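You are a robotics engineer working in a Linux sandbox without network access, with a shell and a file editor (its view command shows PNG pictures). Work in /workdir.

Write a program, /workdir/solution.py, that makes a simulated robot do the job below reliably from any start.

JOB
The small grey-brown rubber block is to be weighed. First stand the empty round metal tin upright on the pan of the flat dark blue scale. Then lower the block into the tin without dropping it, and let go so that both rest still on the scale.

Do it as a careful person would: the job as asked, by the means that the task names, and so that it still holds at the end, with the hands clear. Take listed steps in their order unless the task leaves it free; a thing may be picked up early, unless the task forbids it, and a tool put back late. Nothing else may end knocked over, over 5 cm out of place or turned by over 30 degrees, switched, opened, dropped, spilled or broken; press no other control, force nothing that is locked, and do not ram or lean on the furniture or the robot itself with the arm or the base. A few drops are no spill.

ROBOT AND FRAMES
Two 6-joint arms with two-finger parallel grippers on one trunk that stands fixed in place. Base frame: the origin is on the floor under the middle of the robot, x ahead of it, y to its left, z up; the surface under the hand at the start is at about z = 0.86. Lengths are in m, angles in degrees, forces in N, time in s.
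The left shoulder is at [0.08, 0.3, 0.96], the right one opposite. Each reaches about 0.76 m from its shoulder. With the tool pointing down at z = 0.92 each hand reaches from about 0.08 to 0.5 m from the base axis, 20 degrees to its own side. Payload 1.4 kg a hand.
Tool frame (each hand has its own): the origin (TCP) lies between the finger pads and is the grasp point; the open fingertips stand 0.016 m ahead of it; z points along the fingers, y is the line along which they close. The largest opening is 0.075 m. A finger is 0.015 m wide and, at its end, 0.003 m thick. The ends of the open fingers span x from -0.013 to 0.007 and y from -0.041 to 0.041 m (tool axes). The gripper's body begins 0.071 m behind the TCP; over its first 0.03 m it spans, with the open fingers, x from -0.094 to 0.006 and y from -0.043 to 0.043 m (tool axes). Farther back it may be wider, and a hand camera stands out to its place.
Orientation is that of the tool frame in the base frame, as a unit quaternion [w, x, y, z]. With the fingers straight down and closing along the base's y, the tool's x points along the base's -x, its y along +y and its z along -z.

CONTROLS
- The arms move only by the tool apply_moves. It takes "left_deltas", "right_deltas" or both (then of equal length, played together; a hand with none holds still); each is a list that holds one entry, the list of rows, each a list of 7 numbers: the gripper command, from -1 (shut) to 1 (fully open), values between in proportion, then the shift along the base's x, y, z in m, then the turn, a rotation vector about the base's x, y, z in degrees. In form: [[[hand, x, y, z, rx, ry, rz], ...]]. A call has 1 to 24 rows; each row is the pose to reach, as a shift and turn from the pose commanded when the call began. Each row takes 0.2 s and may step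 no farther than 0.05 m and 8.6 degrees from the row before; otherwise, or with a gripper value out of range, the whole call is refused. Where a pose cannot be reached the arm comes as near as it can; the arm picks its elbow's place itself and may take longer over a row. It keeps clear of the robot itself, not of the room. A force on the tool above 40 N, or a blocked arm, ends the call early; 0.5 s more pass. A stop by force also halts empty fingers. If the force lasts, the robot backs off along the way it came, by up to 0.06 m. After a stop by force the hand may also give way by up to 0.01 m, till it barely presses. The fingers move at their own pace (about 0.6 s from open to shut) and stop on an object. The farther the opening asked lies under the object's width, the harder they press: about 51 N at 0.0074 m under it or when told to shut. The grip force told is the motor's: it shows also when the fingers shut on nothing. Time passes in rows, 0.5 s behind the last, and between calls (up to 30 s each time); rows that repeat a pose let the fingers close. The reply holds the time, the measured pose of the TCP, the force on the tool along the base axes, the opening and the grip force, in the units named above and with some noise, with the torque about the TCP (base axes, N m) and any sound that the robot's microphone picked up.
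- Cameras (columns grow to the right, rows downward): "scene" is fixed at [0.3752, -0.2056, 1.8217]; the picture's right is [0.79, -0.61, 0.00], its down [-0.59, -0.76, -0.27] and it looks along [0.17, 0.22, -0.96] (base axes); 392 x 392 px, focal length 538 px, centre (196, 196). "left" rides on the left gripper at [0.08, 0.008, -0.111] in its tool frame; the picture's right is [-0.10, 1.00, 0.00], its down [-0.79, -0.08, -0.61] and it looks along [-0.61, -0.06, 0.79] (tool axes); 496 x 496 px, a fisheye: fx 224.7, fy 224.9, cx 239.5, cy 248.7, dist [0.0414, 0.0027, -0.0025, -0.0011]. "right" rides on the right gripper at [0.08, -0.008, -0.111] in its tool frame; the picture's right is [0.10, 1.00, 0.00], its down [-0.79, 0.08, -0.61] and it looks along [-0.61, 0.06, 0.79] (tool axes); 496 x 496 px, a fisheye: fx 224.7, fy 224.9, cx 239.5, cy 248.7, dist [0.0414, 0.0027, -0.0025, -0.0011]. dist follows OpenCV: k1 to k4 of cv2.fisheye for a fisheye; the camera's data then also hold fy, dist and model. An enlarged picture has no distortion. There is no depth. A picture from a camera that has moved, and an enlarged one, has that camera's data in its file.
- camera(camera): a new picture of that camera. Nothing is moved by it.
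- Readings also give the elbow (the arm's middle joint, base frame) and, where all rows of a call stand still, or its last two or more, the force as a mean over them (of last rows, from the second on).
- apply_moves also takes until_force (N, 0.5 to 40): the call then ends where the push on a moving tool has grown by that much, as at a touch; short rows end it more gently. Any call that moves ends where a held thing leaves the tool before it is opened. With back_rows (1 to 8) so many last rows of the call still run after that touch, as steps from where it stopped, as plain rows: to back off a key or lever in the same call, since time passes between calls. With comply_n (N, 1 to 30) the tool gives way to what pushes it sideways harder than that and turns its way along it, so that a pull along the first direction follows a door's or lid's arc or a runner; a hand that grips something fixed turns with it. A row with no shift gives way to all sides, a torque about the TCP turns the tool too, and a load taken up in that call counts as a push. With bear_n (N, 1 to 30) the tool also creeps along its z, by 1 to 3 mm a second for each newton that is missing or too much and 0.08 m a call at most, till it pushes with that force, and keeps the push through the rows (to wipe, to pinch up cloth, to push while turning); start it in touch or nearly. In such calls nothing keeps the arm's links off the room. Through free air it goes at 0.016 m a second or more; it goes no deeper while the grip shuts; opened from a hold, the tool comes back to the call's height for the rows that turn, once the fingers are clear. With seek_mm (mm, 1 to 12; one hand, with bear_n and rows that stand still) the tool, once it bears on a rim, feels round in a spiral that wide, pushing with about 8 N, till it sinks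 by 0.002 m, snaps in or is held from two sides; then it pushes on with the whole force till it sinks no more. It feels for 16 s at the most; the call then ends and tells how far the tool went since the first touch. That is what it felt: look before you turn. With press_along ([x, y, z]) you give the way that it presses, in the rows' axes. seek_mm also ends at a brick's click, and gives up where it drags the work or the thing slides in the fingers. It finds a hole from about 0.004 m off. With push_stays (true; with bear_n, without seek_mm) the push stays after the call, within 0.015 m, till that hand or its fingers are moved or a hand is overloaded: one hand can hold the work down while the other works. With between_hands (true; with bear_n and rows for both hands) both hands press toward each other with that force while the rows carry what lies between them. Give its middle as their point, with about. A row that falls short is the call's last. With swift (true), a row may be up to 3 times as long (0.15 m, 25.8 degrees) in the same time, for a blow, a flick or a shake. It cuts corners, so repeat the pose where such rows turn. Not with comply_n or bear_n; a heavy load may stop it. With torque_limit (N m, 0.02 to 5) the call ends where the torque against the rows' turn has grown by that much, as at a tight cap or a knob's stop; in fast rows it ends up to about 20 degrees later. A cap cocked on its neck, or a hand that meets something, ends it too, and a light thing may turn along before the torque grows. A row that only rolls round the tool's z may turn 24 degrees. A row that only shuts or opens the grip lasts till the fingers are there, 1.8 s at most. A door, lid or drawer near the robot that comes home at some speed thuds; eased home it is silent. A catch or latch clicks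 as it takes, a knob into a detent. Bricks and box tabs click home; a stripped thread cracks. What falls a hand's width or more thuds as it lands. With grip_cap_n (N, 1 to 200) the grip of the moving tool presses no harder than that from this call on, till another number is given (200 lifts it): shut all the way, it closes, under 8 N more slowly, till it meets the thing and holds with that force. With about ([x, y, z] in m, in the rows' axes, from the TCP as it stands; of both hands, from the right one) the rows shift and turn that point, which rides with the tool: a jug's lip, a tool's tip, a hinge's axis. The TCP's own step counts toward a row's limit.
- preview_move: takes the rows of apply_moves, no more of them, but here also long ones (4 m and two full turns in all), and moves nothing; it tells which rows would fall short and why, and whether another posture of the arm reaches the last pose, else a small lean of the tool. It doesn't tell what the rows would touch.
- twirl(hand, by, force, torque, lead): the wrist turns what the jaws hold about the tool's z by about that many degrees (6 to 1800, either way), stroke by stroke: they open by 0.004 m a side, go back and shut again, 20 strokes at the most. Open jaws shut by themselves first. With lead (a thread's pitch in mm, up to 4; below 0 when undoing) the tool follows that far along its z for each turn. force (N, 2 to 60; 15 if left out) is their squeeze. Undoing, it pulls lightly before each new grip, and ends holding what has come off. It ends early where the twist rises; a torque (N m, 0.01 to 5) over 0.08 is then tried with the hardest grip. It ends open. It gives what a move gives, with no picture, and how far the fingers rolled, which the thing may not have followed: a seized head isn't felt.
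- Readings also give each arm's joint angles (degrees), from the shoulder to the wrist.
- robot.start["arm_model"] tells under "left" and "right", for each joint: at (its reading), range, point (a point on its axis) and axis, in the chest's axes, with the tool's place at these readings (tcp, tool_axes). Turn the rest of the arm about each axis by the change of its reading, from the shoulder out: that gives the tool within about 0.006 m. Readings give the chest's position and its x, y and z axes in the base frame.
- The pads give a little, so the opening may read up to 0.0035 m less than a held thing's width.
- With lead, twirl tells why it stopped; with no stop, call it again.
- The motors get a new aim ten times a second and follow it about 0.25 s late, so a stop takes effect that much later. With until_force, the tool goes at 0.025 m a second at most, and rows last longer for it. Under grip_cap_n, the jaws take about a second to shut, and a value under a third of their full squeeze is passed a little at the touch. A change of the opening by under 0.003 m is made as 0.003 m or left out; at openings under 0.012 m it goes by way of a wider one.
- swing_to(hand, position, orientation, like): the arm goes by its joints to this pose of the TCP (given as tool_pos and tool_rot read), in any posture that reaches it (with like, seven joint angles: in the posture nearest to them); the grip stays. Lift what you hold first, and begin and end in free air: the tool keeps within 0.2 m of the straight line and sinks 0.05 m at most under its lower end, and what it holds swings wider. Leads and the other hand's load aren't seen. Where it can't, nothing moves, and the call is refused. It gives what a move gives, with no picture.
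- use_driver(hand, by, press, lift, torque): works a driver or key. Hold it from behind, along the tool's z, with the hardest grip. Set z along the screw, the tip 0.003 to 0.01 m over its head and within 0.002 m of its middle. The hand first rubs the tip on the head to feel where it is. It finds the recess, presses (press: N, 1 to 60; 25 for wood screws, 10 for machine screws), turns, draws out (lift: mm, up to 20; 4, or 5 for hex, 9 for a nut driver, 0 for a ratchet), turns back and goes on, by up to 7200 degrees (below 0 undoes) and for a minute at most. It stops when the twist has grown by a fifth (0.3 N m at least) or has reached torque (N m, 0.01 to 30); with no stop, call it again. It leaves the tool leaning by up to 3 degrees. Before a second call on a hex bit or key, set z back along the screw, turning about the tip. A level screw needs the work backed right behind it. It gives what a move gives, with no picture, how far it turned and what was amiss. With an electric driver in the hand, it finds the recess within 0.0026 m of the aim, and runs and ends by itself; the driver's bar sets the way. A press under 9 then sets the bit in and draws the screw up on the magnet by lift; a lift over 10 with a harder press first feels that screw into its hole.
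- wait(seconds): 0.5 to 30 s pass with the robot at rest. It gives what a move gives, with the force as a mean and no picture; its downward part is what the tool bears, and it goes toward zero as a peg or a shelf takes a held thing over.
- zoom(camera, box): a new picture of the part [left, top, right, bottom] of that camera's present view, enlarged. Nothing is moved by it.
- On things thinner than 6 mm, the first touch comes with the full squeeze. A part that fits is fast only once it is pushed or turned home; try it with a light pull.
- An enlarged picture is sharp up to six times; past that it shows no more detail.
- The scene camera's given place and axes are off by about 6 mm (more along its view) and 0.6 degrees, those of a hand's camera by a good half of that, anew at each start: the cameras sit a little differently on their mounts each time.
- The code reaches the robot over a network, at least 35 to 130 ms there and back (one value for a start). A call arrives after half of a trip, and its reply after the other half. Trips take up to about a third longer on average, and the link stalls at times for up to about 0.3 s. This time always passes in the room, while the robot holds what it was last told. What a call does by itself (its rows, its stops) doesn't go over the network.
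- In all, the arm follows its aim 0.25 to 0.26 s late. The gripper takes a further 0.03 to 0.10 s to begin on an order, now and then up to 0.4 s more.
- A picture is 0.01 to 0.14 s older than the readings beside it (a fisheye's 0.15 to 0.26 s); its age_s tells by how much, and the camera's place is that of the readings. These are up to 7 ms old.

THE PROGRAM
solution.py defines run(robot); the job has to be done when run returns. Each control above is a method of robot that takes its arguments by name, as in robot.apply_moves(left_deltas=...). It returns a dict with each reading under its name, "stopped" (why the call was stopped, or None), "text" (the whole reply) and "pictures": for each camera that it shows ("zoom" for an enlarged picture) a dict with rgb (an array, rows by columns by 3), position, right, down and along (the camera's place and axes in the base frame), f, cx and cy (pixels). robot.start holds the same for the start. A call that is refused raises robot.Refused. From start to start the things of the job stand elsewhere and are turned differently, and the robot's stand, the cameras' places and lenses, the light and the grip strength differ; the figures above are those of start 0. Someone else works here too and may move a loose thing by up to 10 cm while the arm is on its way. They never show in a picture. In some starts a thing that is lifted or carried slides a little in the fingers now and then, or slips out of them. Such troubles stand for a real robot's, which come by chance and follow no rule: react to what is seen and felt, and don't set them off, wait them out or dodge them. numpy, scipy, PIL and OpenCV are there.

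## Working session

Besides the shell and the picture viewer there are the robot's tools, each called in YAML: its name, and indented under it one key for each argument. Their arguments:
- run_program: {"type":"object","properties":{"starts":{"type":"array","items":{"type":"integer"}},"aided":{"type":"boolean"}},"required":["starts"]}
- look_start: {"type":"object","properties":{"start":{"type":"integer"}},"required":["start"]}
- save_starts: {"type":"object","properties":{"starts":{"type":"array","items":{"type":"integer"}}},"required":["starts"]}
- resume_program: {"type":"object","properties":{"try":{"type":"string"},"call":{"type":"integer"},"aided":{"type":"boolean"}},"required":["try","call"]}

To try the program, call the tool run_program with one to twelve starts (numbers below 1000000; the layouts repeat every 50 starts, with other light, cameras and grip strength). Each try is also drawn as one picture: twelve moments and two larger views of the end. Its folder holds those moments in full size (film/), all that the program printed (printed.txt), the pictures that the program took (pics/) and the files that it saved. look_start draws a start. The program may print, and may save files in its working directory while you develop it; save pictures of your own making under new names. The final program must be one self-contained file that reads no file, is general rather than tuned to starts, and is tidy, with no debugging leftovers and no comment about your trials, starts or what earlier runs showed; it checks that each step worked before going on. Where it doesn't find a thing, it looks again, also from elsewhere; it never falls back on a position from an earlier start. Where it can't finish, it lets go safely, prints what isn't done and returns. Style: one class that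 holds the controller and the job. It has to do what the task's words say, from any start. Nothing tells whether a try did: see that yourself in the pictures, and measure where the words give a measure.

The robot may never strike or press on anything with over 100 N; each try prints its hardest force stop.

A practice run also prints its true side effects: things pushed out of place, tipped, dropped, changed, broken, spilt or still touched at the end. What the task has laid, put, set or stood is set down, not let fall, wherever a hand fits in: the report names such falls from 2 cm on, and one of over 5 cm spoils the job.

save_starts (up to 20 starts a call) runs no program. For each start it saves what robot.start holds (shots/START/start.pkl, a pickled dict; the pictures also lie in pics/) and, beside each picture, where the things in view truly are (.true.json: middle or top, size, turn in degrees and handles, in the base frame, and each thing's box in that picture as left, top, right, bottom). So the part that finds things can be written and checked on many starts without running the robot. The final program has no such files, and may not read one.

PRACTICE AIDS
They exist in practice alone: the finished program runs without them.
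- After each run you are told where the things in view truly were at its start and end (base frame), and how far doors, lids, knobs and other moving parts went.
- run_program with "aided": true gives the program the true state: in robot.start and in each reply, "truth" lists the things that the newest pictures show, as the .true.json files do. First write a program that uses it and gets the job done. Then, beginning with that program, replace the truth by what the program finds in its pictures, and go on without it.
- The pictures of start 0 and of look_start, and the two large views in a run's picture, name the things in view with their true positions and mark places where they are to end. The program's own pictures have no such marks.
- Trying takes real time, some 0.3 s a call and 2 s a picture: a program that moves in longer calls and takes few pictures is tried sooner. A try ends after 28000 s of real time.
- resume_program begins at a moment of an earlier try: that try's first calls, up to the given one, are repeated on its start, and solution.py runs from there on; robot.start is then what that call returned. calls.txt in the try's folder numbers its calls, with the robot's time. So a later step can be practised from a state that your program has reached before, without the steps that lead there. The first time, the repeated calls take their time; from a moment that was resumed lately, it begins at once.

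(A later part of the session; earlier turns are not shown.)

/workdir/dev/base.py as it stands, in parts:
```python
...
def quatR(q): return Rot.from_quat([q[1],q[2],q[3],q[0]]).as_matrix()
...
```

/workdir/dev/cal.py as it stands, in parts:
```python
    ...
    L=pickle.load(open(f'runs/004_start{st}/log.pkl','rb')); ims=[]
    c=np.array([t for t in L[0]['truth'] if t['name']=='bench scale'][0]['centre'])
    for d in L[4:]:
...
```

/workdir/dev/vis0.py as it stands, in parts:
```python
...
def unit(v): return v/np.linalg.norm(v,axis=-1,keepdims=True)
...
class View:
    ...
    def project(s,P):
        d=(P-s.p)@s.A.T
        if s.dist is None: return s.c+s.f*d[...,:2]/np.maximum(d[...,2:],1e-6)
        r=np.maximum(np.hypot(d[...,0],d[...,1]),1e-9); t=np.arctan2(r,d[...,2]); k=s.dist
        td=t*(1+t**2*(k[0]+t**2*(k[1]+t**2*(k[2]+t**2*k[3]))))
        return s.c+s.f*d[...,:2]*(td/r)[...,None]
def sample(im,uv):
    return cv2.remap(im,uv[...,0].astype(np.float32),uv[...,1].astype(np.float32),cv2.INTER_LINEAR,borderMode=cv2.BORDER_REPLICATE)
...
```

View /workdir/v.png

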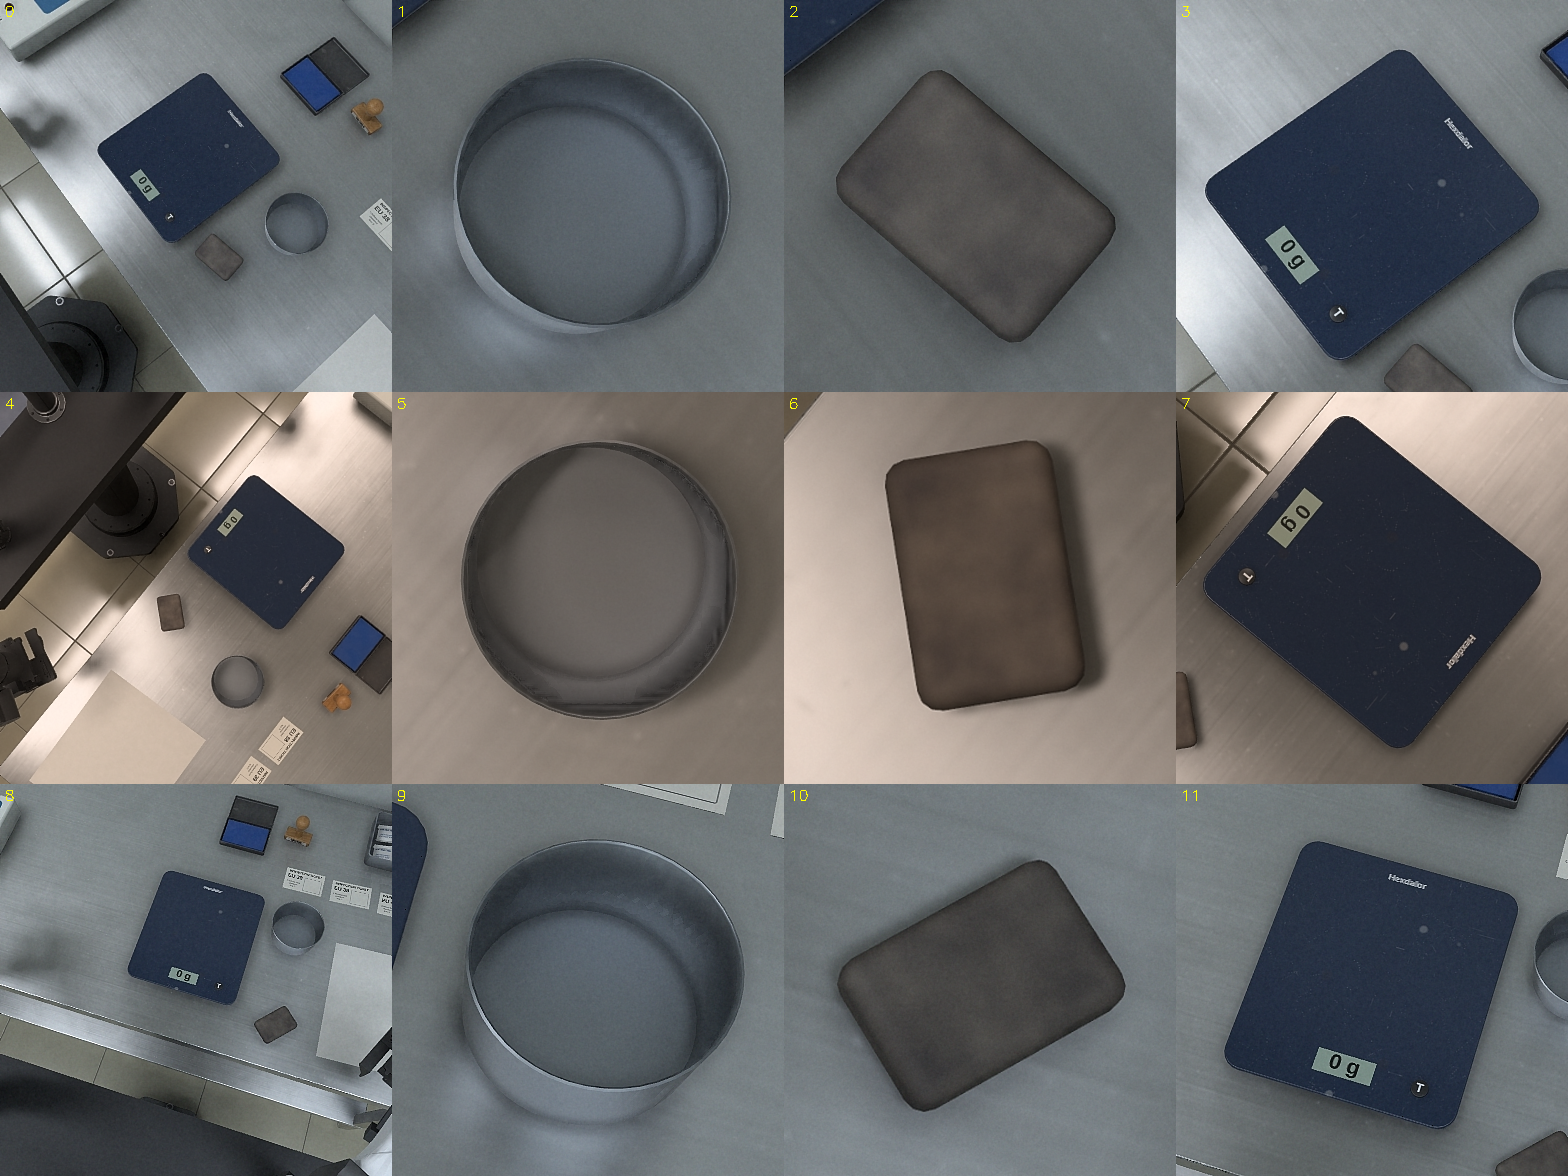

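```bash
cd /workdir; python3 - <<'E'
import pickle
L=pickle.load(open('/workdir/runs/004_start0/log.pkl','rb'))
for d in L[:7]: print(d['cam'],[t['name'] for t in d['truth']])
E
sed -i "s/for t in L\[0\]\['truth'\] if/for d in L for t in d['truth'] if/" dev/cal.py; python3 dev/cal.py
```

```text
scene ['tack tin', 'bench scale pan', 'crepe rubber block', 'tissue sheet']
scene ['tack tin', 'bench scale pan', 'crepe rubber block', 'tissue sheet']
scene ['tack tin', 'bench scale pan', 'crepe rubber block', 'tissue sheet']
scene ['tack tin', 'bench scale pan', 'crepe rubber block', 'tissue sheet']
left ['tack tin', 'bench scale pan', 'crepe rubber block', 'bench scale tare button', 'bench scale', 'tissue sheet']
left ['tack tin', 'bench scale pan', 'crepe rubber block', 'bench scale tare button', 'bench scale', 'tissue sheet', 'ink pad']
left ['tack tin', 'bench scale pan', 'crepe rubber block', 'bench scale tare button', 'bench scale', 'tissue sheet', 'ink pad']
0 l tcp err(arm axes) [ 1.2 -0.4  4.8] rot arm [ 1.  -2.8 -0.4] rot tool [-0.8 -2.8  0.5] 243 0.14 [23.3, 30.6, 0.0, 59.2, 80.2, 90.2, 0.8]
0 l tcp err(arm axes) [ 0.2 -3.   4.7] rot arm [ 1.1 -3.  -0.6] rot tool [-0.8 -3.   0.8] 280 0.17 [23.2, 44.5, 0.0, 35.4, 84.0, 90.1, 0.4]
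0 l tcp err(arm axes) [ 1.  -2.8  3.8] rot arm [ 1.  -2.7 -0.6] rot tool [-0.8 -2.7  0.8] 244 0.14 [23.0, 40.9, 0.0, 57.7, 68.1, 90.1, 0.3]
0 l tcp err(arm axes) [ 0.3 -3.1  4.2] rot arm [ 1.1 -2.9 -0.6] rot tool [-0.9 -3.   0.9] 278 0.16 [23.0, 46.2, 0.0, 33.2, 85.2, 90.1, 0.2]
0 l tcp err(arm axes) [-0.4 -3.1  6.2] rot arm [ 1.1 -2.8 -0.4] rot tool [-0.8 -2.8  0.9] 271 0.19 [22.8, 37.0, 0.0, 55.4, 60.0, 89.9, 0.0]
0 l tcp err(arm axes) [-3.2 -4.1  8.9] rot arm [ 1.1 -3.  -0.2] rot tool [-0.7 -3.   0.9] 160 0.19 [22.9, 36.3, 0.0, 62.3, 41.1, 89.9, 0.1]
0 l tcp err(arm axes) [-3.  -3.4  8.5] rot arm [ 1.1 -3.  -0.2] rot tool [-0.7 -3.   0.8] 152 0.16 [22.9, 36.1, 0.0, 69.5, 34.2, 90.0, 0.2]
0 l tcp err(arm axes) [-2.8 -3.8  9. ] rot arm [ 1.1 -2.8 -0. ] rot tool [-0.8 -2.8  0.8] 128 0.11 [22.9, 45.5, 0.0, 53.9, 35.5, 89.9, 0.2]
0 l tcp err(arm axes) [-0.1 -3.3  7.5] rot arm [ 1.1 -2.8 -0.4] rot tool [-0.7 -2.8  0.9] 260 0.19 [22.8, 35.2, 0.0, 57.2, 57.2, 90.0, -0.2]
0 l tcp err(arm axes) [-1.8 -1.1  6.1] rot arm [ 0.8 -2.7 -0.3] rot tool [ 0.9 -2.6 -0.1] 280 0.14 [24.8, 36.6, 0.0, 58.3, 64.2, 104.4, 34.2]
0 l tcp err(arm axes) [ 2.1 -3.   6.1] rot arm [ 1.1 -2.9 -0.4] rot tool [-2.1 -1.8  1.5] 272 0.16 [20.9, 36.6, 0.0, 58.1, 64.2, 75.6, -34.0]
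0 l tcp err(arm axes) [ 0.  -0.8  4.4] rot arm [ 1.  -2.9 -0.4] rot tool [-0.9 -2.9  0.6] 277 0.16 [22.8, 44.6, 0.0, 35.9, 84.1, 90.0, 0.0]
0 r tcp err(arm axes) [-0.3  2.3 -4.3] rot arm [-2.3 -3.3 -1.7] rot tool [ 2.5 -3.3  1.2] 167 0.14 [36.6, 30.0, 0.0, 60.0, 79.7, 90.2, 0.6]
0 r tcp err(arm axes) [-2.   5.5  1.6] rot arm [-2.3 -2.5 -1.7] rot tool [ 2.7 -2.5  1. ] 267 0.13 [36.3, 45.9, 0.0, 33.0, 85.4, 90.0, -0.1]
0 r tcp err(arm axes) [-2.   5.  -0.1] rot arm [-2.4 -2.6 -1.5] rot tool [ 2.7 -2.6  0.9] 204 0.17 [36.3, 41.0, 0.0, 55.9, 68.7, 90.0, 0.0]
0 r tcp err(arm axes) [-2.3  5.3  1.4] rot arm [-2.4 -2.5 -1.7] rot tool [ 2.8 -2.5  1. ] 262 0.14 [36.3, 44.8, 0.0, 36.4, 83.5, 90.0, -0.1]
0 r tcp err(arm axes) [-1.5  5.2  2. ] rot arm [-1.7 -2.4 -2.1] rot tool [ 2.5 -2.5  1. ] 295 0.17 [36.3, 35.6, 0.0, 56.6, 58.1, 89.8, 0.2]
0 r tcp err(arm axes) [-1.2  6.9  3.5] rot arm [-1.1 -2.4 -2.2] rot tool [ 2.3 -2.5  0.9] 283 0.14 [36.2, 36.2, 0.0, 61.6, 41.4, 89.8, 0.1]
0 r tcp err(arm axes) [-3.9  8.3  0.9] rot arm [-1.2 -3.  -2.6] rot tool [ 2.6 -3.1  1.3] 250 0.34 [36.2, 36.1, 0.0, 69.1, 34.4, 89.9, 0.1]
0 r tcp err(arm axes) [-1.7  6.4  2.5] rot arm [-0.9 -2.5 -2.2] rot tool [ 2.1 -2.5  0.9] 223 0.21 [36.3, 44.8, 0.0, 54.6, 35.2, 89.9, 0.1]
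0 r tcp err(arm axes) [-1.6  4.7  1.7] rot arm [-1.7 -2.5 -2.2] rot tool [ 2.5 -2.5  1. ] 295 0.17 [36.3, 35.5, 0.0, 57.0, 57.7, 89.9, -0.1]
0 r tcp err(arm axes) [-2.4  3.4  2.3] rot arm [-2.2 -1.8 -1.8] rot tool [ 3.4 -0.2  0.4] 273 0.2 [34.1, 36.7, 0.0, 58.0, 64.5, 75.2, -34.5]
0 r tcp err(arm axes) [-0.9  4.6  1.3] rot arm [-2.2 -2.9 -1.9] rot tool [ 0.9 -3.7  1.6] 279 0.16 [38.3, 37.0, 0.0, 57.8, 64.5, 104.4, 33.9]
0 r tcp err(arm axes) [-2.   5.5  1.6] rot arm [-2.4 -2.5 -1.6] rot tool [ 2.7 -2.5  1. ] 265 0.13 [36.5, 44.2, 0.0, 37.4, 82.9, 90.2, 0.3]
3 l tcp err(arm axes) [-0.3 -5.7  4. ] rot arm [ 2.3 -3.1 -0.1] rot tool [-2.2 -3.1  0.5] 254 0.23 [26.9, 30.3, 0.0, 59.9, 79.5, 90.0, 0.3]
3 l tcp err(arm axes) [-0.9 -7.6  4.1] rot arm [ 2.3 -3.5  0.2] rot tool [-2.2 -3.5  0.5] 274 0.24 [26.9, 45.0, 0.0, 34.3, 84.5, 89.9, 0.2]
3 l tcp err(arm axes) [ 1.9 -7.3  3. ] rot arm [ 2.5 -2.6 -0. ] rot tool [-2.4 -2.6  0.6] 256 0.24 [26.9, 41.4, 0.0, 56.6, 68.6, 89.9, 0.2]
3 l tcp err(arm axes) [-0.6 -7.   4.3] rot arm [ 2.2 -3.4  0. ] rot tool [-2.1 -3.4  0.6] 280 0.25 [26.9, 45.3, 0.0, 33.7, 84.7, 89.9, 0.2]
3 l tcp err(arm axes) [-1.3 -8.4  5.5] rot arm [ 2.2 -3.3  0.8] rot tool [-2.3 -3.3  0.4] 256 0.2 [26.9, 36.2, 0.0, 56.9, 58.9, 90.0, 0.1]
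3 l tcp err(arm axes) [-1.2 -9.1  8.4] rot arm [ 2. -3.  1.] rot tool [-2.2 -3.   0.6] 151 0.14 [26.9, 36.0, 0.0, 62.4, 41.2, 89.9, 0.1]
3 l tcp err(arm axes) [-47.  -32.1  11. ] rot arm [ 3.2 -7.4 -1.5] rot tool [-1.4 -7.3  3.2] 129 0.34 [26.9, 35.9, 0.0, 69.5, 34.2, 89.9, 0.1]
3 l tcp err(arm axes) [ -0.7 -11.    7.9] rot arm [ 2.1 -3.   1.4] rot tool [-2.4 -3.1  0.5] 113 0.15 [26.9, 45.5, 0.0, 53.6, 35.9, 89.9, 0.2]
3 l tcp err(arm axes) [-1.  -7.9  5.8] rot arm [ 2.1 -3.3  0.7] rot tool [-2.2 -3.3  0.4] 241 0.2 [26.9, 35.9, 0.0, 56.6, 58.2, 90.0, -0.1]
3 l tcp err(arm axes) [-1.2 -8.6  6.9] rot arm [ 2.8 -3.1  0.4] rot tool [-0.6 -4.2 -0.1] 260 0.22 [28.9, 36.5, 0.0, 57.6, 64.1, 104.4, 34.2]
3 l tcp err(arm axes) [-0.3 -8.7  4.3] rot arm [ 2.3 -2.9  0.4] rot tool [-3.4 -1.1  1.1] 260 0.24 [24.9, 37.1, 0.0, 57.4, 64.7, 75.5, -34.0]
3 l tcp err(arm axes) [-1.6 -6.4  3.2] rot arm [ 2.2 -3.6  0.4] rot tool [-2.3 -3.6  0.2] 278 0.22 [26.7, 44.7, 0.0, 36.0, 83.9, 89.8, -0.4]
3 r tcp err(arm axes) [-4.8 -4.8  2.3] rot arm [1.  0.4 1.5] rot tool [-1.2  0.4 -1.3] 155 0.19 [35.4, 30.0, 0.0, 60.6, 79.1, 90.3, 0.3]
3 r tcp err(arm axes) [-6.2 -3.5  5.2] rot arm [0.3 0.8 1.1] rot tool [-0.6  0.8 -1. ] 262 0.24 [35.4, 45.3, 0.0, 34.8, 84.6, 90.3, 0.2]
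3 r tcp err(arm axes) [-4.4 -4.5  4.4] rot arm [0.3 1.2 1.3] rot tool [-0.6  1.2 -1.2] 218 0.16 [35.4, 41.5, 0.0, 55.3, 69.2, 90.3, 0.2]
3 r tcp err(arm axes) [-6.  -3.3  5. ] rot arm [0.3 0.9 1.2] rot tool [-0.6  0.9 -1.1] 261 0.23 [35.3, 45.2, 0.0, 35.3, 84.4, 90.3, 0.1]
3 r tcp err(arm axes) [-6.5 -2.7  1. ] rot arm [-0.2  0.8  1.2] rot tool [-0.4  0.8 -1.1] 280 0.2 [35.3, 36.0, 0.0, 55.8, 59.0, 90.1, 0.1]
3 r tcp err(arm axes) [-5.  -4.2 -0.7] rot arm [-0.4  0.8  1.3] rot tool [-0.5  0.8 -1.2] 248 0.16 [35.4, 35.9, 0.0, 62.4, 41.0, 90.1, 0.0]
3 r tcp err(arm axes) [-5.  -4.7 -1.6] rot arm [-0.4  0.9  1.3] rot tool [-0.6  0.9 -1.2] 211 0.21 [35.4, 36.1, 0.0, 69.2, 34.2, 90.1, 0.0]
3 r tcp err(arm axes) [-4.2 -5.  -2.9] rot arm [-0.5  1.1  1.8] rot tool [-0.9  1.1 -1.6] 145 0.11 [35.3, 45.3, 0.0, 54.2, 35.0, 90.1, 0.0]
3 r tcp err(arm axes) [-6.5 -2.7  0.9] rot arm [-0.1  0.6  1.2] rot tool [-0.5  0.7 -1.1] 281 0.18 [35.4, 35.1, 0.0, 57.4, 57.5, 89.9, -0.1]
3 r tcp err(arm axes) [-3.  -2.8  3.7] rot arm [0.4 0.9 1.3] rot tool [-1.4  0.5 -0.8] 268 0.23 [33.5, 36.9, 0.0, 57.9, 64.5, 75.4, -34.2]
3 r tcp err(arm axes) [-5.4 -4.2  1.8] rot arm [0.3 1.2 1.5] rot tool [-0.2  1.2 -1.5] 267 0.18 [37.4, 36.4, 0.0, 58.7, 63.8, 104.3, 34.2]
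3 r tcp err(arm axes) [-6.3 -0.8  4.2] rot arm [0.3 0.8 1.4] rot tool [-0.7  0.8 -1.2] 259 0.22 [35.7, 44.4, 0.0, 36.5, 83.4, 90.4, 0.6]
4 l tcp err(arm axes) [-1.9 -8.4  6.9] rot arm [ 1.1 -4.2  0.7] rot tool [-1.1 -4.2 -0.5] 250 0.16 [33.2, 30.1, 0.0, 60.6, 79.3, 90.2, 0.2]
4 l tcp err(arm axes) [  1.9 -10.5  15.2] rot arm [ 1.  -6.   0.5] rot tool [-1.  -6.1 -0.3] 274 0.15 [33.2, 46.1, 0.0, 32.9, 85.8, 90.1, 0.3]
4 l tcp err(arm axes) [-3.3 -9.5  3. ] rot arm [ 1.1 -3.7  0.5] rot tool [-1.2 -3.8 -0.2] 242 0.25 [33.3, 41.4, 0.0, 56.1, 69.2, 90.1, 0.3]
4 l tcp err(arm axes) [-1.9 -9.7  7. ] rot arm [ 0.9 -4.5  0.6] rot tool [-1.  -4.5 -0.3] 268 0.16 [33.3, 45.1, 0.0, 35.0, 84.3, 90.1, 0.3]
4 l tcp err(arm axes) [-4.  -9.5  6.9] rot arm [ 0.8 -3.9  0.6] rot tool [-1.  -3.9 -0.2] 264 0.22 [33.3, 36.0, 0.0, 57.1, 59.0, 90.0, 0.1]
4 l tcp err(arm axes) [ -5.5 -11.3  11.2] rot arm [ 0.6 -4.4  0.8] rot tool [-1.  -4.4 -0.2] 158 0.2 [33.3, 36.4, 0.0, 60.8, 42.2, 89.9, 0.2]
4 l tcp err(arm axes) [ -4.7 -11.9  11.4] rot arm [ 0.8 -4.   1. ] rot tool [-1.2 -4.  -0.2] 157 0.16 [33.3, 36.1, 0.0, 68.8, 34.4, 89.9, 0.2]
4 l tcp err(arm axes) [ -4.8 -14.   10.7] rot arm [ 1.2 -4.3  1.6] rot tool [-2.  -4.3 -0.3] 114 0.19 [33.3, 44.8, 0.0, 54.8, 35.3, 89.9, 0.2]
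4 l tcp err(arm axes) [-2.9 -8.7  8.9] rot arm [ 0.7 -4.2  0.8] rot tool [-1.  -4.2 -0.3] 263 0.21 [33.4, 36.0, 0.0, 56.4, 58.4, 90.0, 0.0]
4 l tcp err(arm axes) [ -2.2 -11.3   8.1] rot arm [ 0.7 -4.3  0.7] rot tool [ 1.4 -4.  -1.4] 278 0.23 [35.3, 36.6, 0.0, 58.2, 64.2, 104.7, 34.3]
4 l tcp err(arm axes) [-1.5 -7.5  6.9] rot arm [ 1.  -4.2  0.7] rot tool [-3.2 -2.9  0.7] 267 0.16 [31.2, 37.1, 0.0, 57.5, 64.8, 75.4, -34.5]
4 l tcp err(arm axes) [-2.7 -8.6  6.2] rot arm [ 0.9 -4.3  0.7] rot tool [-1.1 -4.3 -0.4] 267 0.16 [33.1, 44.3, 0.0, 36.5, 83.2, 90.0, -0.3]
4 r tcp err(arm axes) [-5.  -6.8  4. ] rot arm [-0.7  2.5 -0.9] rot tool [0.9 2.5 0.8] 229 0.14 [31.8, 30.3, 0.0, 60.4, 78.7, 89.9, 0.2]
4 r tcp err(arm axes) [-6.7 -6.6  0.4] rot arm [-0.7  2.7 -1.1] rot tool [1.  2.7 0.9] 264 0.17 [31.8, 45.6, 0.0, 35.6, 84.1, 90.0, 0.1]
4 r tcp err(arm axes) [-4.9 -7.   0.9] rot arm [-0.8  2.8 -0.9] rot tool [0.9 2.8 0.7] 246 0.21 [31.8, 41.7, 0.0, 55.3, 69.1, 90.1, 0.1]
4 r tcp err(arm axes) [-6.4 -5.9  1. ] rot arm [-0.7  2.4 -1.1] rot tool [1.  2.4 0.9] 270 0.16 [31.8, 46.1, 0.0, 34.0, 84.0, 90.0, 0.1]
4 r tcp err(arm axes) [-5.5 -6.9 -2.2] rot arm [-0.3  2.6 -0.9] rot tool [0.7 2.6 0.6] 260 0.15 [31.8, 35.7, 0.0, 55.7, 58.7, 90.1, 0.0]
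4 r tcp err(arm axes) [-7.  -5.6 -3.8] rot arm [-0.4  2.5 -1. ] rot tool [0.9 2.5 0.4] 167 0.1 [31.8, 36.0, 0.0, 61.5, 41.4, 90.1, -0.1]
4 r tcp err(arm axes) [-7.3 -5.7 -4.5] rot arm [-0.3  2.5 -0.9] rot tool [0.8 2.5 0.4] 165 0.15 [31.8, 36.3, 0.0, 68.9, 34.3, 90.1, -0.1]
4 r tcp err(arm axes) [-6.2 -5.5 -5.8] rot arm [-0.4  2.6 -0.8] rot tool [0.8 2.6 0.2] 125 0.15 [31.7, 45.9, 0.0, 52.8, 35.5, 90.0, 0.0]
4 r tcp err(arm axes) [-5.5 -7.2 -2.3] rot arm [-0.3  2.6 -0.9] rot tool [0.7 2.6 0.6] 261 0.15 [31.8, 35.9, 0.0, 56.3, 58.5, 90.0, -0.1]
4 r tcp err(arm axes) [-4.5 -6.5  0.3] rot arm [-0.5  3.1 -0.9] rot tool [-0.8  2.9  1.4] 271 0.18 [29.8, 36.5, 0.0, 58.0, 64.2, 75.6, -34.2]
4 r tcp err(arm axes) [-5.8 -8.3 -0.2] rot arm [-0.5  2.2 -0.9] rot tool [1.8 1.5 0.1] 256 0.17 [33.8, 36.9, 0.0, 57.8, 64.5, 104.7, 34.2]
4 r tcp err(arm axes) [-6.4 -4.4  1.5] rot arm [-0.8  2.5 -0.9] rot tool [1.  2.5 0.7] 270 0.18 [32.0, 45.0, 0.0, 35.3, 84.0, 90.2, 0.3]
```

View /workdir/v.png

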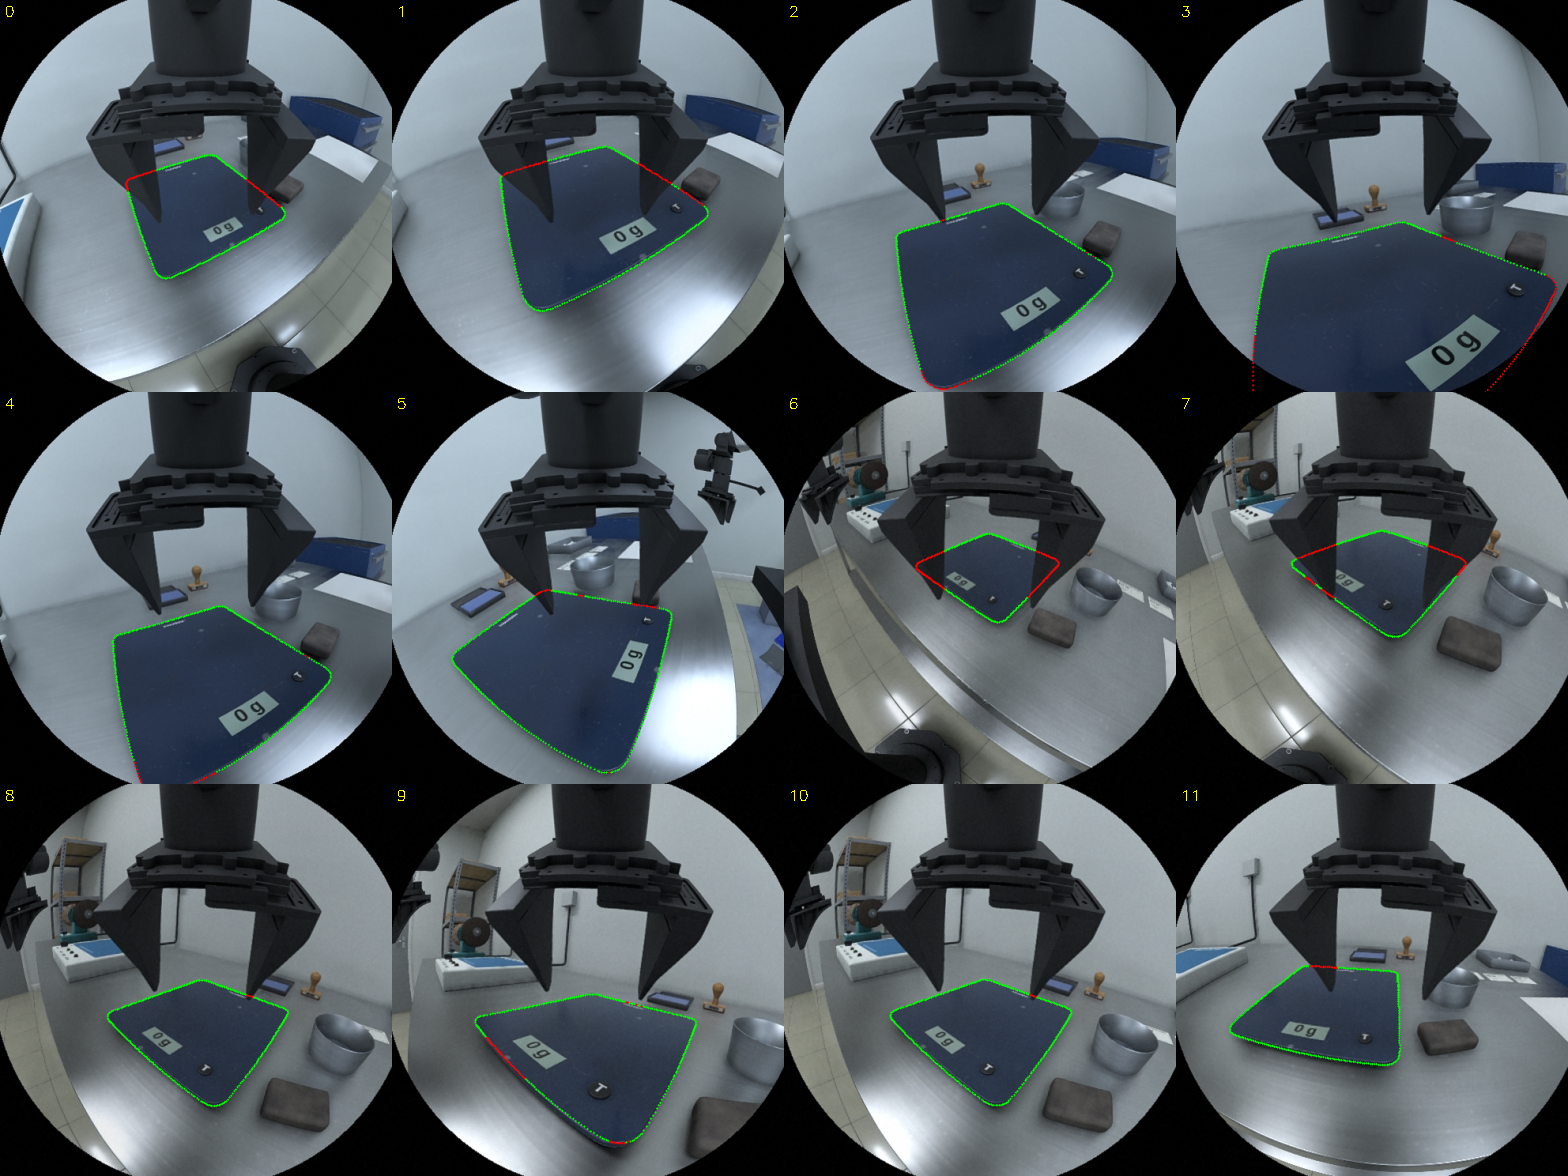

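```bash
cd /workdir; cat > dev/col.py <<'E'
import sys,pickle,json; sys.path.insert(0,'dev')
from vis0 import *; from sheet import *; from base import quatR
ims=[];tips=[]
for i in range(35):
    d=pickle.load(open(f'shots/{i}/start.pkl','rb')); T={t['name']:t for t in json.load(open(f'shots/{i}/pics/000_scene.true.json'))['things']}
    v=View(d['pictures']['scene'])
    def col(n,lo,hi):
        b=T[n]['box']; c=np.array([(b[0]+b[2])/2,(b[1]+b[3])/2]); yy,xx=np.mgrid[:392,:392]; r=np.hypot(xx-c[0],yy-c[1])/v.f[0]
        m=(r>=lo)&(r<hi); im=np.log(v.rgb[m].astype(float)+12)
        return np.median(np.c_[im.mean(1),im[:,0]-im[:,2],im[:,0]-im[:,1]],0)
    tb=col('crepe rubber block',0.05,0.07)
    print(i,'table',tb.round(2),'block',(col('crepe rubber block',0,0.02)-tb).round(2),'scale',(col('bench scale',0,0.08)-tb).round(2),'tin',(col('tack tin',0,0.04)-col('tack tin',0.07,0.085)).round(2))
    if i<12:
        for a in('left','right'):
            v=View(d['pictures'][a]); p=np.array(d[a+'_tool_pos']); R=quatR(d[a+'_tool_rot'])
            K=3; im=cv2.resize((255*(v.rgb/255)**0.6).astype(np.uint8),None,fx=K,fy=K,interpolation=cv2.INTER_CUBIC)
            for y in(-0.0375,0.0375):
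                for x,z in((0,0),(0,0.016),(0,0.008)):
                    u=(v.project(p+R@[x,y,z])+0.5)*K; cv2.circle(im,tuple(int(t) for t in u),2,(255,0,0),-1)
            ims.append(im[180*K:310*K,140*K:340*K])
cv2.imwrite('v.png',np.vstack([np.hstack(ims[k:k+3]) for k in range(0,12,3)])[:,:,::-1])
E
python3 dev/col.py
```

```text
0 table [ 4.74 -0.07 -0.05] block [-0.23  0.11  0.07] scale [-0.66 -0.43 -0.16] tin [-0.13 -0.07 -0.02]
1 table [ 4.74 -0.04 -0.03] block [-0.15  0.11  0.07] scale [-0.6  -0.38 -0.14] tin [-0.25 -0.08 -0.03]
2 table [ 5.25 -0.02 -0.03] block [-0.68  0.12  0.07] scale [-1.05 -0.4  -0.16] tin [-0.29 -0.07 -0.03]
3 table [4.92 0.16 0.08] block [-0.47  0.12  0.07] scale [-0.81 -0.45 -0.17] tin [-0.2  -0.06 -0.03]
4 table [ 4.78 -0.08 -0.05] block [-0.44  0.12  0.08] scale [-0.61 -0.36 -0.13] tin [-0.29 -0.08 -0.03]
5 table [4.81 0.01 0.  ] block [-0.43  0.09  0.06] scale [-0.66 -0.45 -0.17] tin [-0.04 -0.08 -0.03]
6 table [ 5.05 -0.03 -0.03] block [-0.6   0.12  0.07] scale [-0.91 -0.37 -0.14] tin [-0.23 -0.08 -0.03]
7 table [5.28 0.03 0.  ] block [-0.63  0.11  0.07] scale [-1.05 -0.36 -0.14] tin [-0.31 -0.09 -0.04]
8 table [ 4.93 -0.01 -0.05] block [-0.21  0.11  0.07] scale [-0.68 -0.39 -0.14] tin [-0.16 -0.08 -0.03]
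9 table [ 5.    0.02 -0.01] block [-0.48  0.11  0.06] scale [-0.91 -0.45 -0.18] tin [-0.24 -0.06 -0.03]
10 table [ 5.06 -0.03 -0.02] block [-0.32  0.11  0.07] scale [-0.75 -0.43 -0.16] tin [-0.21 -0.08 -0.03]
11 table [ 4.96 -0.05 -0.02] block [-0.47  0.11  0.07] scale [-0.83 -0.33 -0.12] tin [-0.27 -0.09 -0.03]
12 table [ 4.81 -0.04 -0.05] block [-0.34  0.11  0.07] scale [-0.64 -0.34 -0.11] tin [-0.28 -0.07 -0.03]
13 table [ 5.   -0.02 -0.01] block [-0.44  0.13  0.07] scale [-0.92 -0.43 -0.16] tin [-0.21 -0.07 -0.03]
14 table [ 5.34 -0.01 -0.02] block [-0.62  0.11  0.07] scale [-1.06 -0.45 -0.17] tin [-0.13 -0.08 -0.03]
15 table [ 5.08  0.   -0.01] block [-0.48  0.11  0.06] scale [-0.94 -0.46 -0.19] tin [-0.18 -0.06 -0.03]
16 table [ 5.06 -0.03 -0.02] block [-0.49  0.12  0.08] scale [-0.94 -0.43 -0.16] tin [-0.26 -0.08 -0.03]
17 table [ 4.77  0.02 -0.04] block [-0.21  0.1   0.07] scale [-0.66 -0.45 -0.18] tin [ 0.04 -0.08 -0.03]
18 table [ 5.31 -0.12 -0.05] block [-0.67  0.13  0.07] scale [-1.12 -0.41 -0.17] tin [-0.31 -0.08 -0.04]
19 table [ 5.    0.04 -0.02] block [-0.34  0.12  0.07] scale [-0.77 -0.4  -0.15] tin [-0.3  -0.07 -0.04]
20 table [ 4.9  -0.12 -0.05] block [-0.78  0.12  0.07] scale [-0.92 -0.44 -0.18] tin [-0.32 -0.07 -0.03]
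21 table [ 5.57 -0.04 -0.04] block [-1.03  0.1   0.04] scale [-1.55 -0.42 -0.18] tin [-0.31 -0.06 -0.03]
22 table [ 4.94 -0.03 -0.04] block [-0.46  0.11  0.07] scale [-0.74 -0.46 -0.17] tin [-0.17 -0.08 -0.03]
23 table [ 5.18 -0.05 -0.04] block [-0.54  0.11  0.07] scale [-0.99 -0.41 -0.15] tin [-0.29 -0.09 -0.04]
24 table [ 5.48 -0.07 -0.05] block [-0.9   0.07  0.03] scale [-1.45 -0.49 -0.21] tin [-0.33 -0.07 -0.04]
25 table [ 5.3  -0.08 -0.04] block [-0.68  0.1   0.06] scale [-1.13 -0.46 -0.18] tin [-0.08 -0.07 -0.03]
26 table [5.02 0.05 0.02] block [-0.96  0.1   0.05] scale [-0.99 -0.44 -0.18] tin [-0.32 -0.07 -0.03]
27 table [5.12 0.06 0.01] block [-0.34  0.11  0.07] scale [-0.79 -0.43 -0.16] tin [-0.08 -0.07 -0.03]
28 table [ 5.3  -0.09 -0.05] block [-0.79  0.1   0.06] scale [-1.1  -0.41 -0.16] tin [-0.29 -0.08 -0.04]
29 table [ 4.81 -0.03 -0.02] block [-0.3   0.1   0.07] scale [-0.69 -0.43 -0.16] tin [-0.19 -0.08 -0.03]
30 table [ 4.97 -0.04 -0.02] block [-0.36  0.12  0.07] scale [-0.88 -0.44 -0.17] tin [-0.25 -0.07 -0.03]
31 table [ 5.28 -0.06 -0.03] block [-0.53  0.11  0.07] scale [-0.89 -0.42 -0.16] tin [-0.2  -0.08 -0.04]
32 table [ 4.93 -0.01 -0.03] block [-0.49  0.11  0.07] scale [-0.79 -0.45 -0.17] tin [-0.19 -0.07 -0.03]
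33 table [ 4.77  0.04 -0.01] block [-0.31  0.11  0.06] scale [-0.67 -0.46 -0.18] tin [-0.11 -0.07 -0.03]
34 table [4.82 0.06 0.02] block [-0.15  0.12  0.07] scale [-0.68 -0.44 -0.17] tin [-0.02 -0.07 -0.03]
```

View /workdir/v.png

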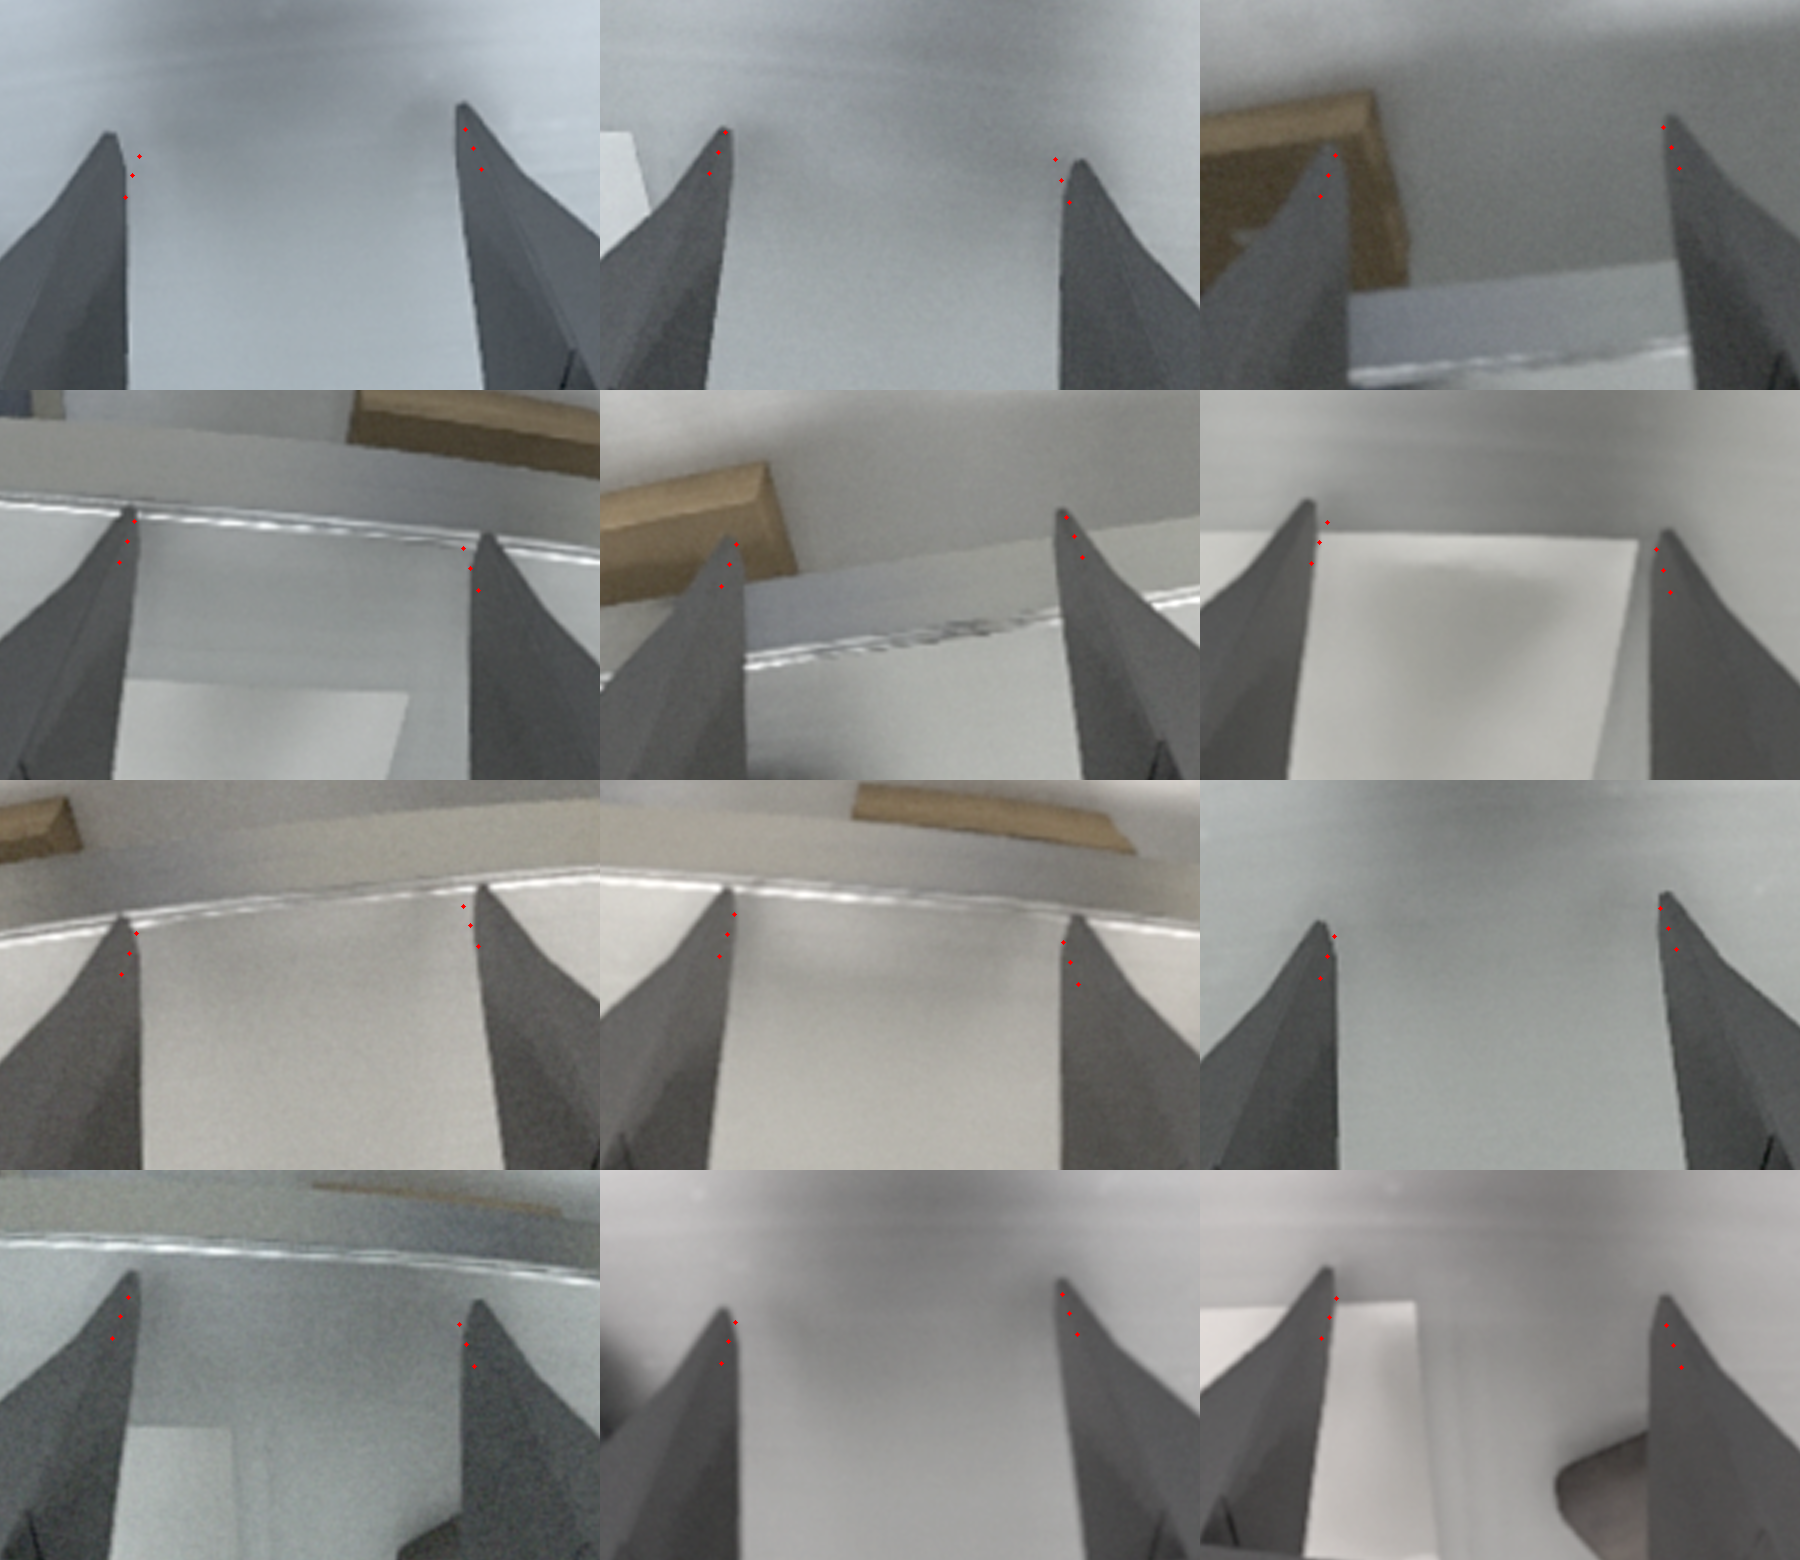

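```bash
cd /workdir; cat > dev/fing.py <<'E'
import sys,pickle,json; sys.path.insert(0,'dev')
from vis0 import *; from sheet import *; from base import quatR
# half outline of a finger: (x, distance out from the pad's face, z)
M=np.array([[-0.030,0,-0.011],[-0.022,0,0.0],[-0.015,0,0.008],[-0.007,0,0.016],[0.003,0.001,0.016],[0.003,0.003,0.016],[0.004,0.006,0.004],[0.004,0.010,-0.008],[0.004,0.016,-0.02],[0.004,0.022,-0.03]])
data=[]
for i in range(35):
    d=pickle.load(open(f'shots/{i}/start.pkl','rb'))
    for a in('left','right'): data.append((View(d['pictures'][a]),np.array(d[a+'_tool_pos']),quatR(d[a+'_tool_rot']),a))
def pts(M,sg):
    P=M*[1,sg,1]+[0,sg*0.0375,0]; f=np.linspace(0.1,0.9,5)[None,:,None]
    Q=P[:-1,None]*(1-f)+P[1:,None]*f; T=np.repeat(unit(P[1:]-P[:-1])[:,None],5,1)
    return Q.reshape(-1,3),T.reshape(-1,3)*sg
def meas(v,p,R,M,t,W):
    Q,T=map(np.vstack,zip(pts(M,1),pts(M,-1)))
    P=p+(Q+t)@R.T; uv=v.project(P); tt=unit(v.project(P+1e-4*T@R.T)-uv); n=np.c_[-tt[:,1],tt[:,0]]
    if n[0,0]>0: n=-n
    s=np.arange(-W-1,W+1.01,0.25); lum=sample(v.lum,uv[:,None]+s[None,:,None]*n[:,None]); lum=np.exp(lum)
    r=np.maximum(lum[:,8:]-lum[:,:-8],0); s=s[4:-4]; k=r.argmax(1); w=r**4*(np.abs(s[None]-s[k][:,None])<1.6); off=(w*s).sum(1)/(w.sum(1)+1e-9)
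    J=np.stack([((v.project(P+1e-4*e@R.T)-uv)*n).sum(1)/1e-4 for e in np.eye(3)],1)
    return off,J,uv
ts=np.zeros((len(data),3))
for rnd in range(8):
    A=[];b=[]
    for k,(v,p,R,a) in enumerate(data):
        for W in((12,8,5,3) if rnd<3 else (3,2)):
            off,J,uv=meas(v,p,R,M,ts[k],W); d=np.zeros(3)
            for it in range(5):
                w=1/(1+((off-J@d)/(0.3*W))**2); d=np.linalg.solve(J.T@(J*w[:,None])+np.eye(3)*2e4,J.T@(w*off)-2e4*ts[k])
            ts[k]+=d
        off,J,uv=meas(v,p,R,M,ts[k],4)
        # model update: inner points move in x, outer ones outward, tip in z
        Jm=np.zeros((len(off),len(M),3)); f=np.linspace(0.1,0.9,5)
        for h,sg in enumerate((1,-1)):
            for j in range(len(M)-1):
                ii=h*5*(len(M)-1)+5*j+np.arange(5); Jm[ii,j]+=J[ii]*[1,sg,1]*(1-f)[:,None]; Jm[ii,j+1]+=J[ii]*[1,sg,1]*f[:,None]
        w=1/np.sqrt(1+off**2); A.append(Jm.reshape(len(off),-1)*w[:,None]); b.append(off*w)
    A=np.vstack(A); b=np.concatenate(b); fr=np.zeros(M.shape,bool); fr[:5,0]=1; fr[4:,1]=1; fr[5,0]=1; fr=fr.ravel()
    dm=np.zeros(M.size); dm[fr]=np.linalg.solve(A[:,fr].T@A[:,fr]+1e6*np.eye(fr.sum()),A[:,fr].T@b); M=M+dm.reshape(M.shape)
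    m=np.median(ts,0); print(rnd,np.sqrt((b**2).mean()).round(2),(m*1000).round(1),(ts.std(0)*1000).round(1))
    M[:,[0,2]]+=m[[0,2]]*0.7; ts[:,[0,2]]-=m[[0,2]]*0.7
print((M*1000).round(1)); print((ts[:16]*1000).round(1))
ims=[]
for k,(v,p,R,a) in enumerate(data[:6]):
    off,J,uv=meas(v,p,R,M,ts[k],3); K=3; im=cv2.resize((255*(v.rgb/255)**0.6).astype(np.uint8),None,fx=K,fy=K,interpolation=cv2.INTER_CUBIC)
    for u in (uv+0.5)*K: cv2.circle(im,tuple(int(t) for t in u),1,(255,0,0),-1)
    ims.append(im[190*K:330*K,150*K:330*K])
cv2.imwrite('v.png',np.vstack([np.hstack(ims[k:k+3]) for k in range(0,6,3)])[:,:,::-1])
E
python3 dev/fing.py
```

```text
0 0.69 [ 0.2 -0.7 -4.5] [2.8 1.9 3.8]
1 0.49 [ 0.  -0.7 -1.1] [3.  2.  4.1]
2 0.35 [ 0.  -0.7 -0.1] [3.9 2.2 5.7]
3 0.33 [ 0.  -0.7 -0.1] [3.9 2.2 5.7]
4 0.32 [ 0.  -0.7 -0. ] [3.9 2.2 5.7]
5 0.32 [ 0.  -0.7 -0. ] [3.9 2.2 5.7]
6 0.32 [ 0.  -0.7  0. ] [3.9 2.2 5.7]
7 0.32 [ 0.  -0.7  0. ] [3.9 2.2 5.7]
[[-26.6   0.  -15. ]
 [-19.9   0.   -4. ]
 [-13.7   0.    4. ]
 [ -6.6   0.   12. ]
 [  6.6  -0.6  12. ]
 [  7.    2.2  12. ]
 [  4.3   6.6   0. ]
 [  4.3   8.9 -12. ]
 [  4.3  14.1 -24. ]
 [  4.3  18.2 -34. ]]
[[  2.4  -3.3   0. ]
 [ -2.1   2.4  -2.3]
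 [  6.   -2.8 -11.8]
 [  0.6   2.   -1.3]
 [ -6.6  -1.8   7.1]
 [  2.   -1.3  -1.2]
 [  1.8   1.3  -2.4]
 [  1.1   0.5   2.9]
 [ -1.   -0.9   1.5]
 [ -0.2   2.4   4.6]
 [ -2.9  -1.4   4.1]
 [ -1.4  -1.5   8.1]
 [ -1.8   0.6  -0.5]
 [  3.6   0.2  -3.7]
 [ -2.9  -1.3   7. ]
 [  2.3  -1.8  -4.1]]
```

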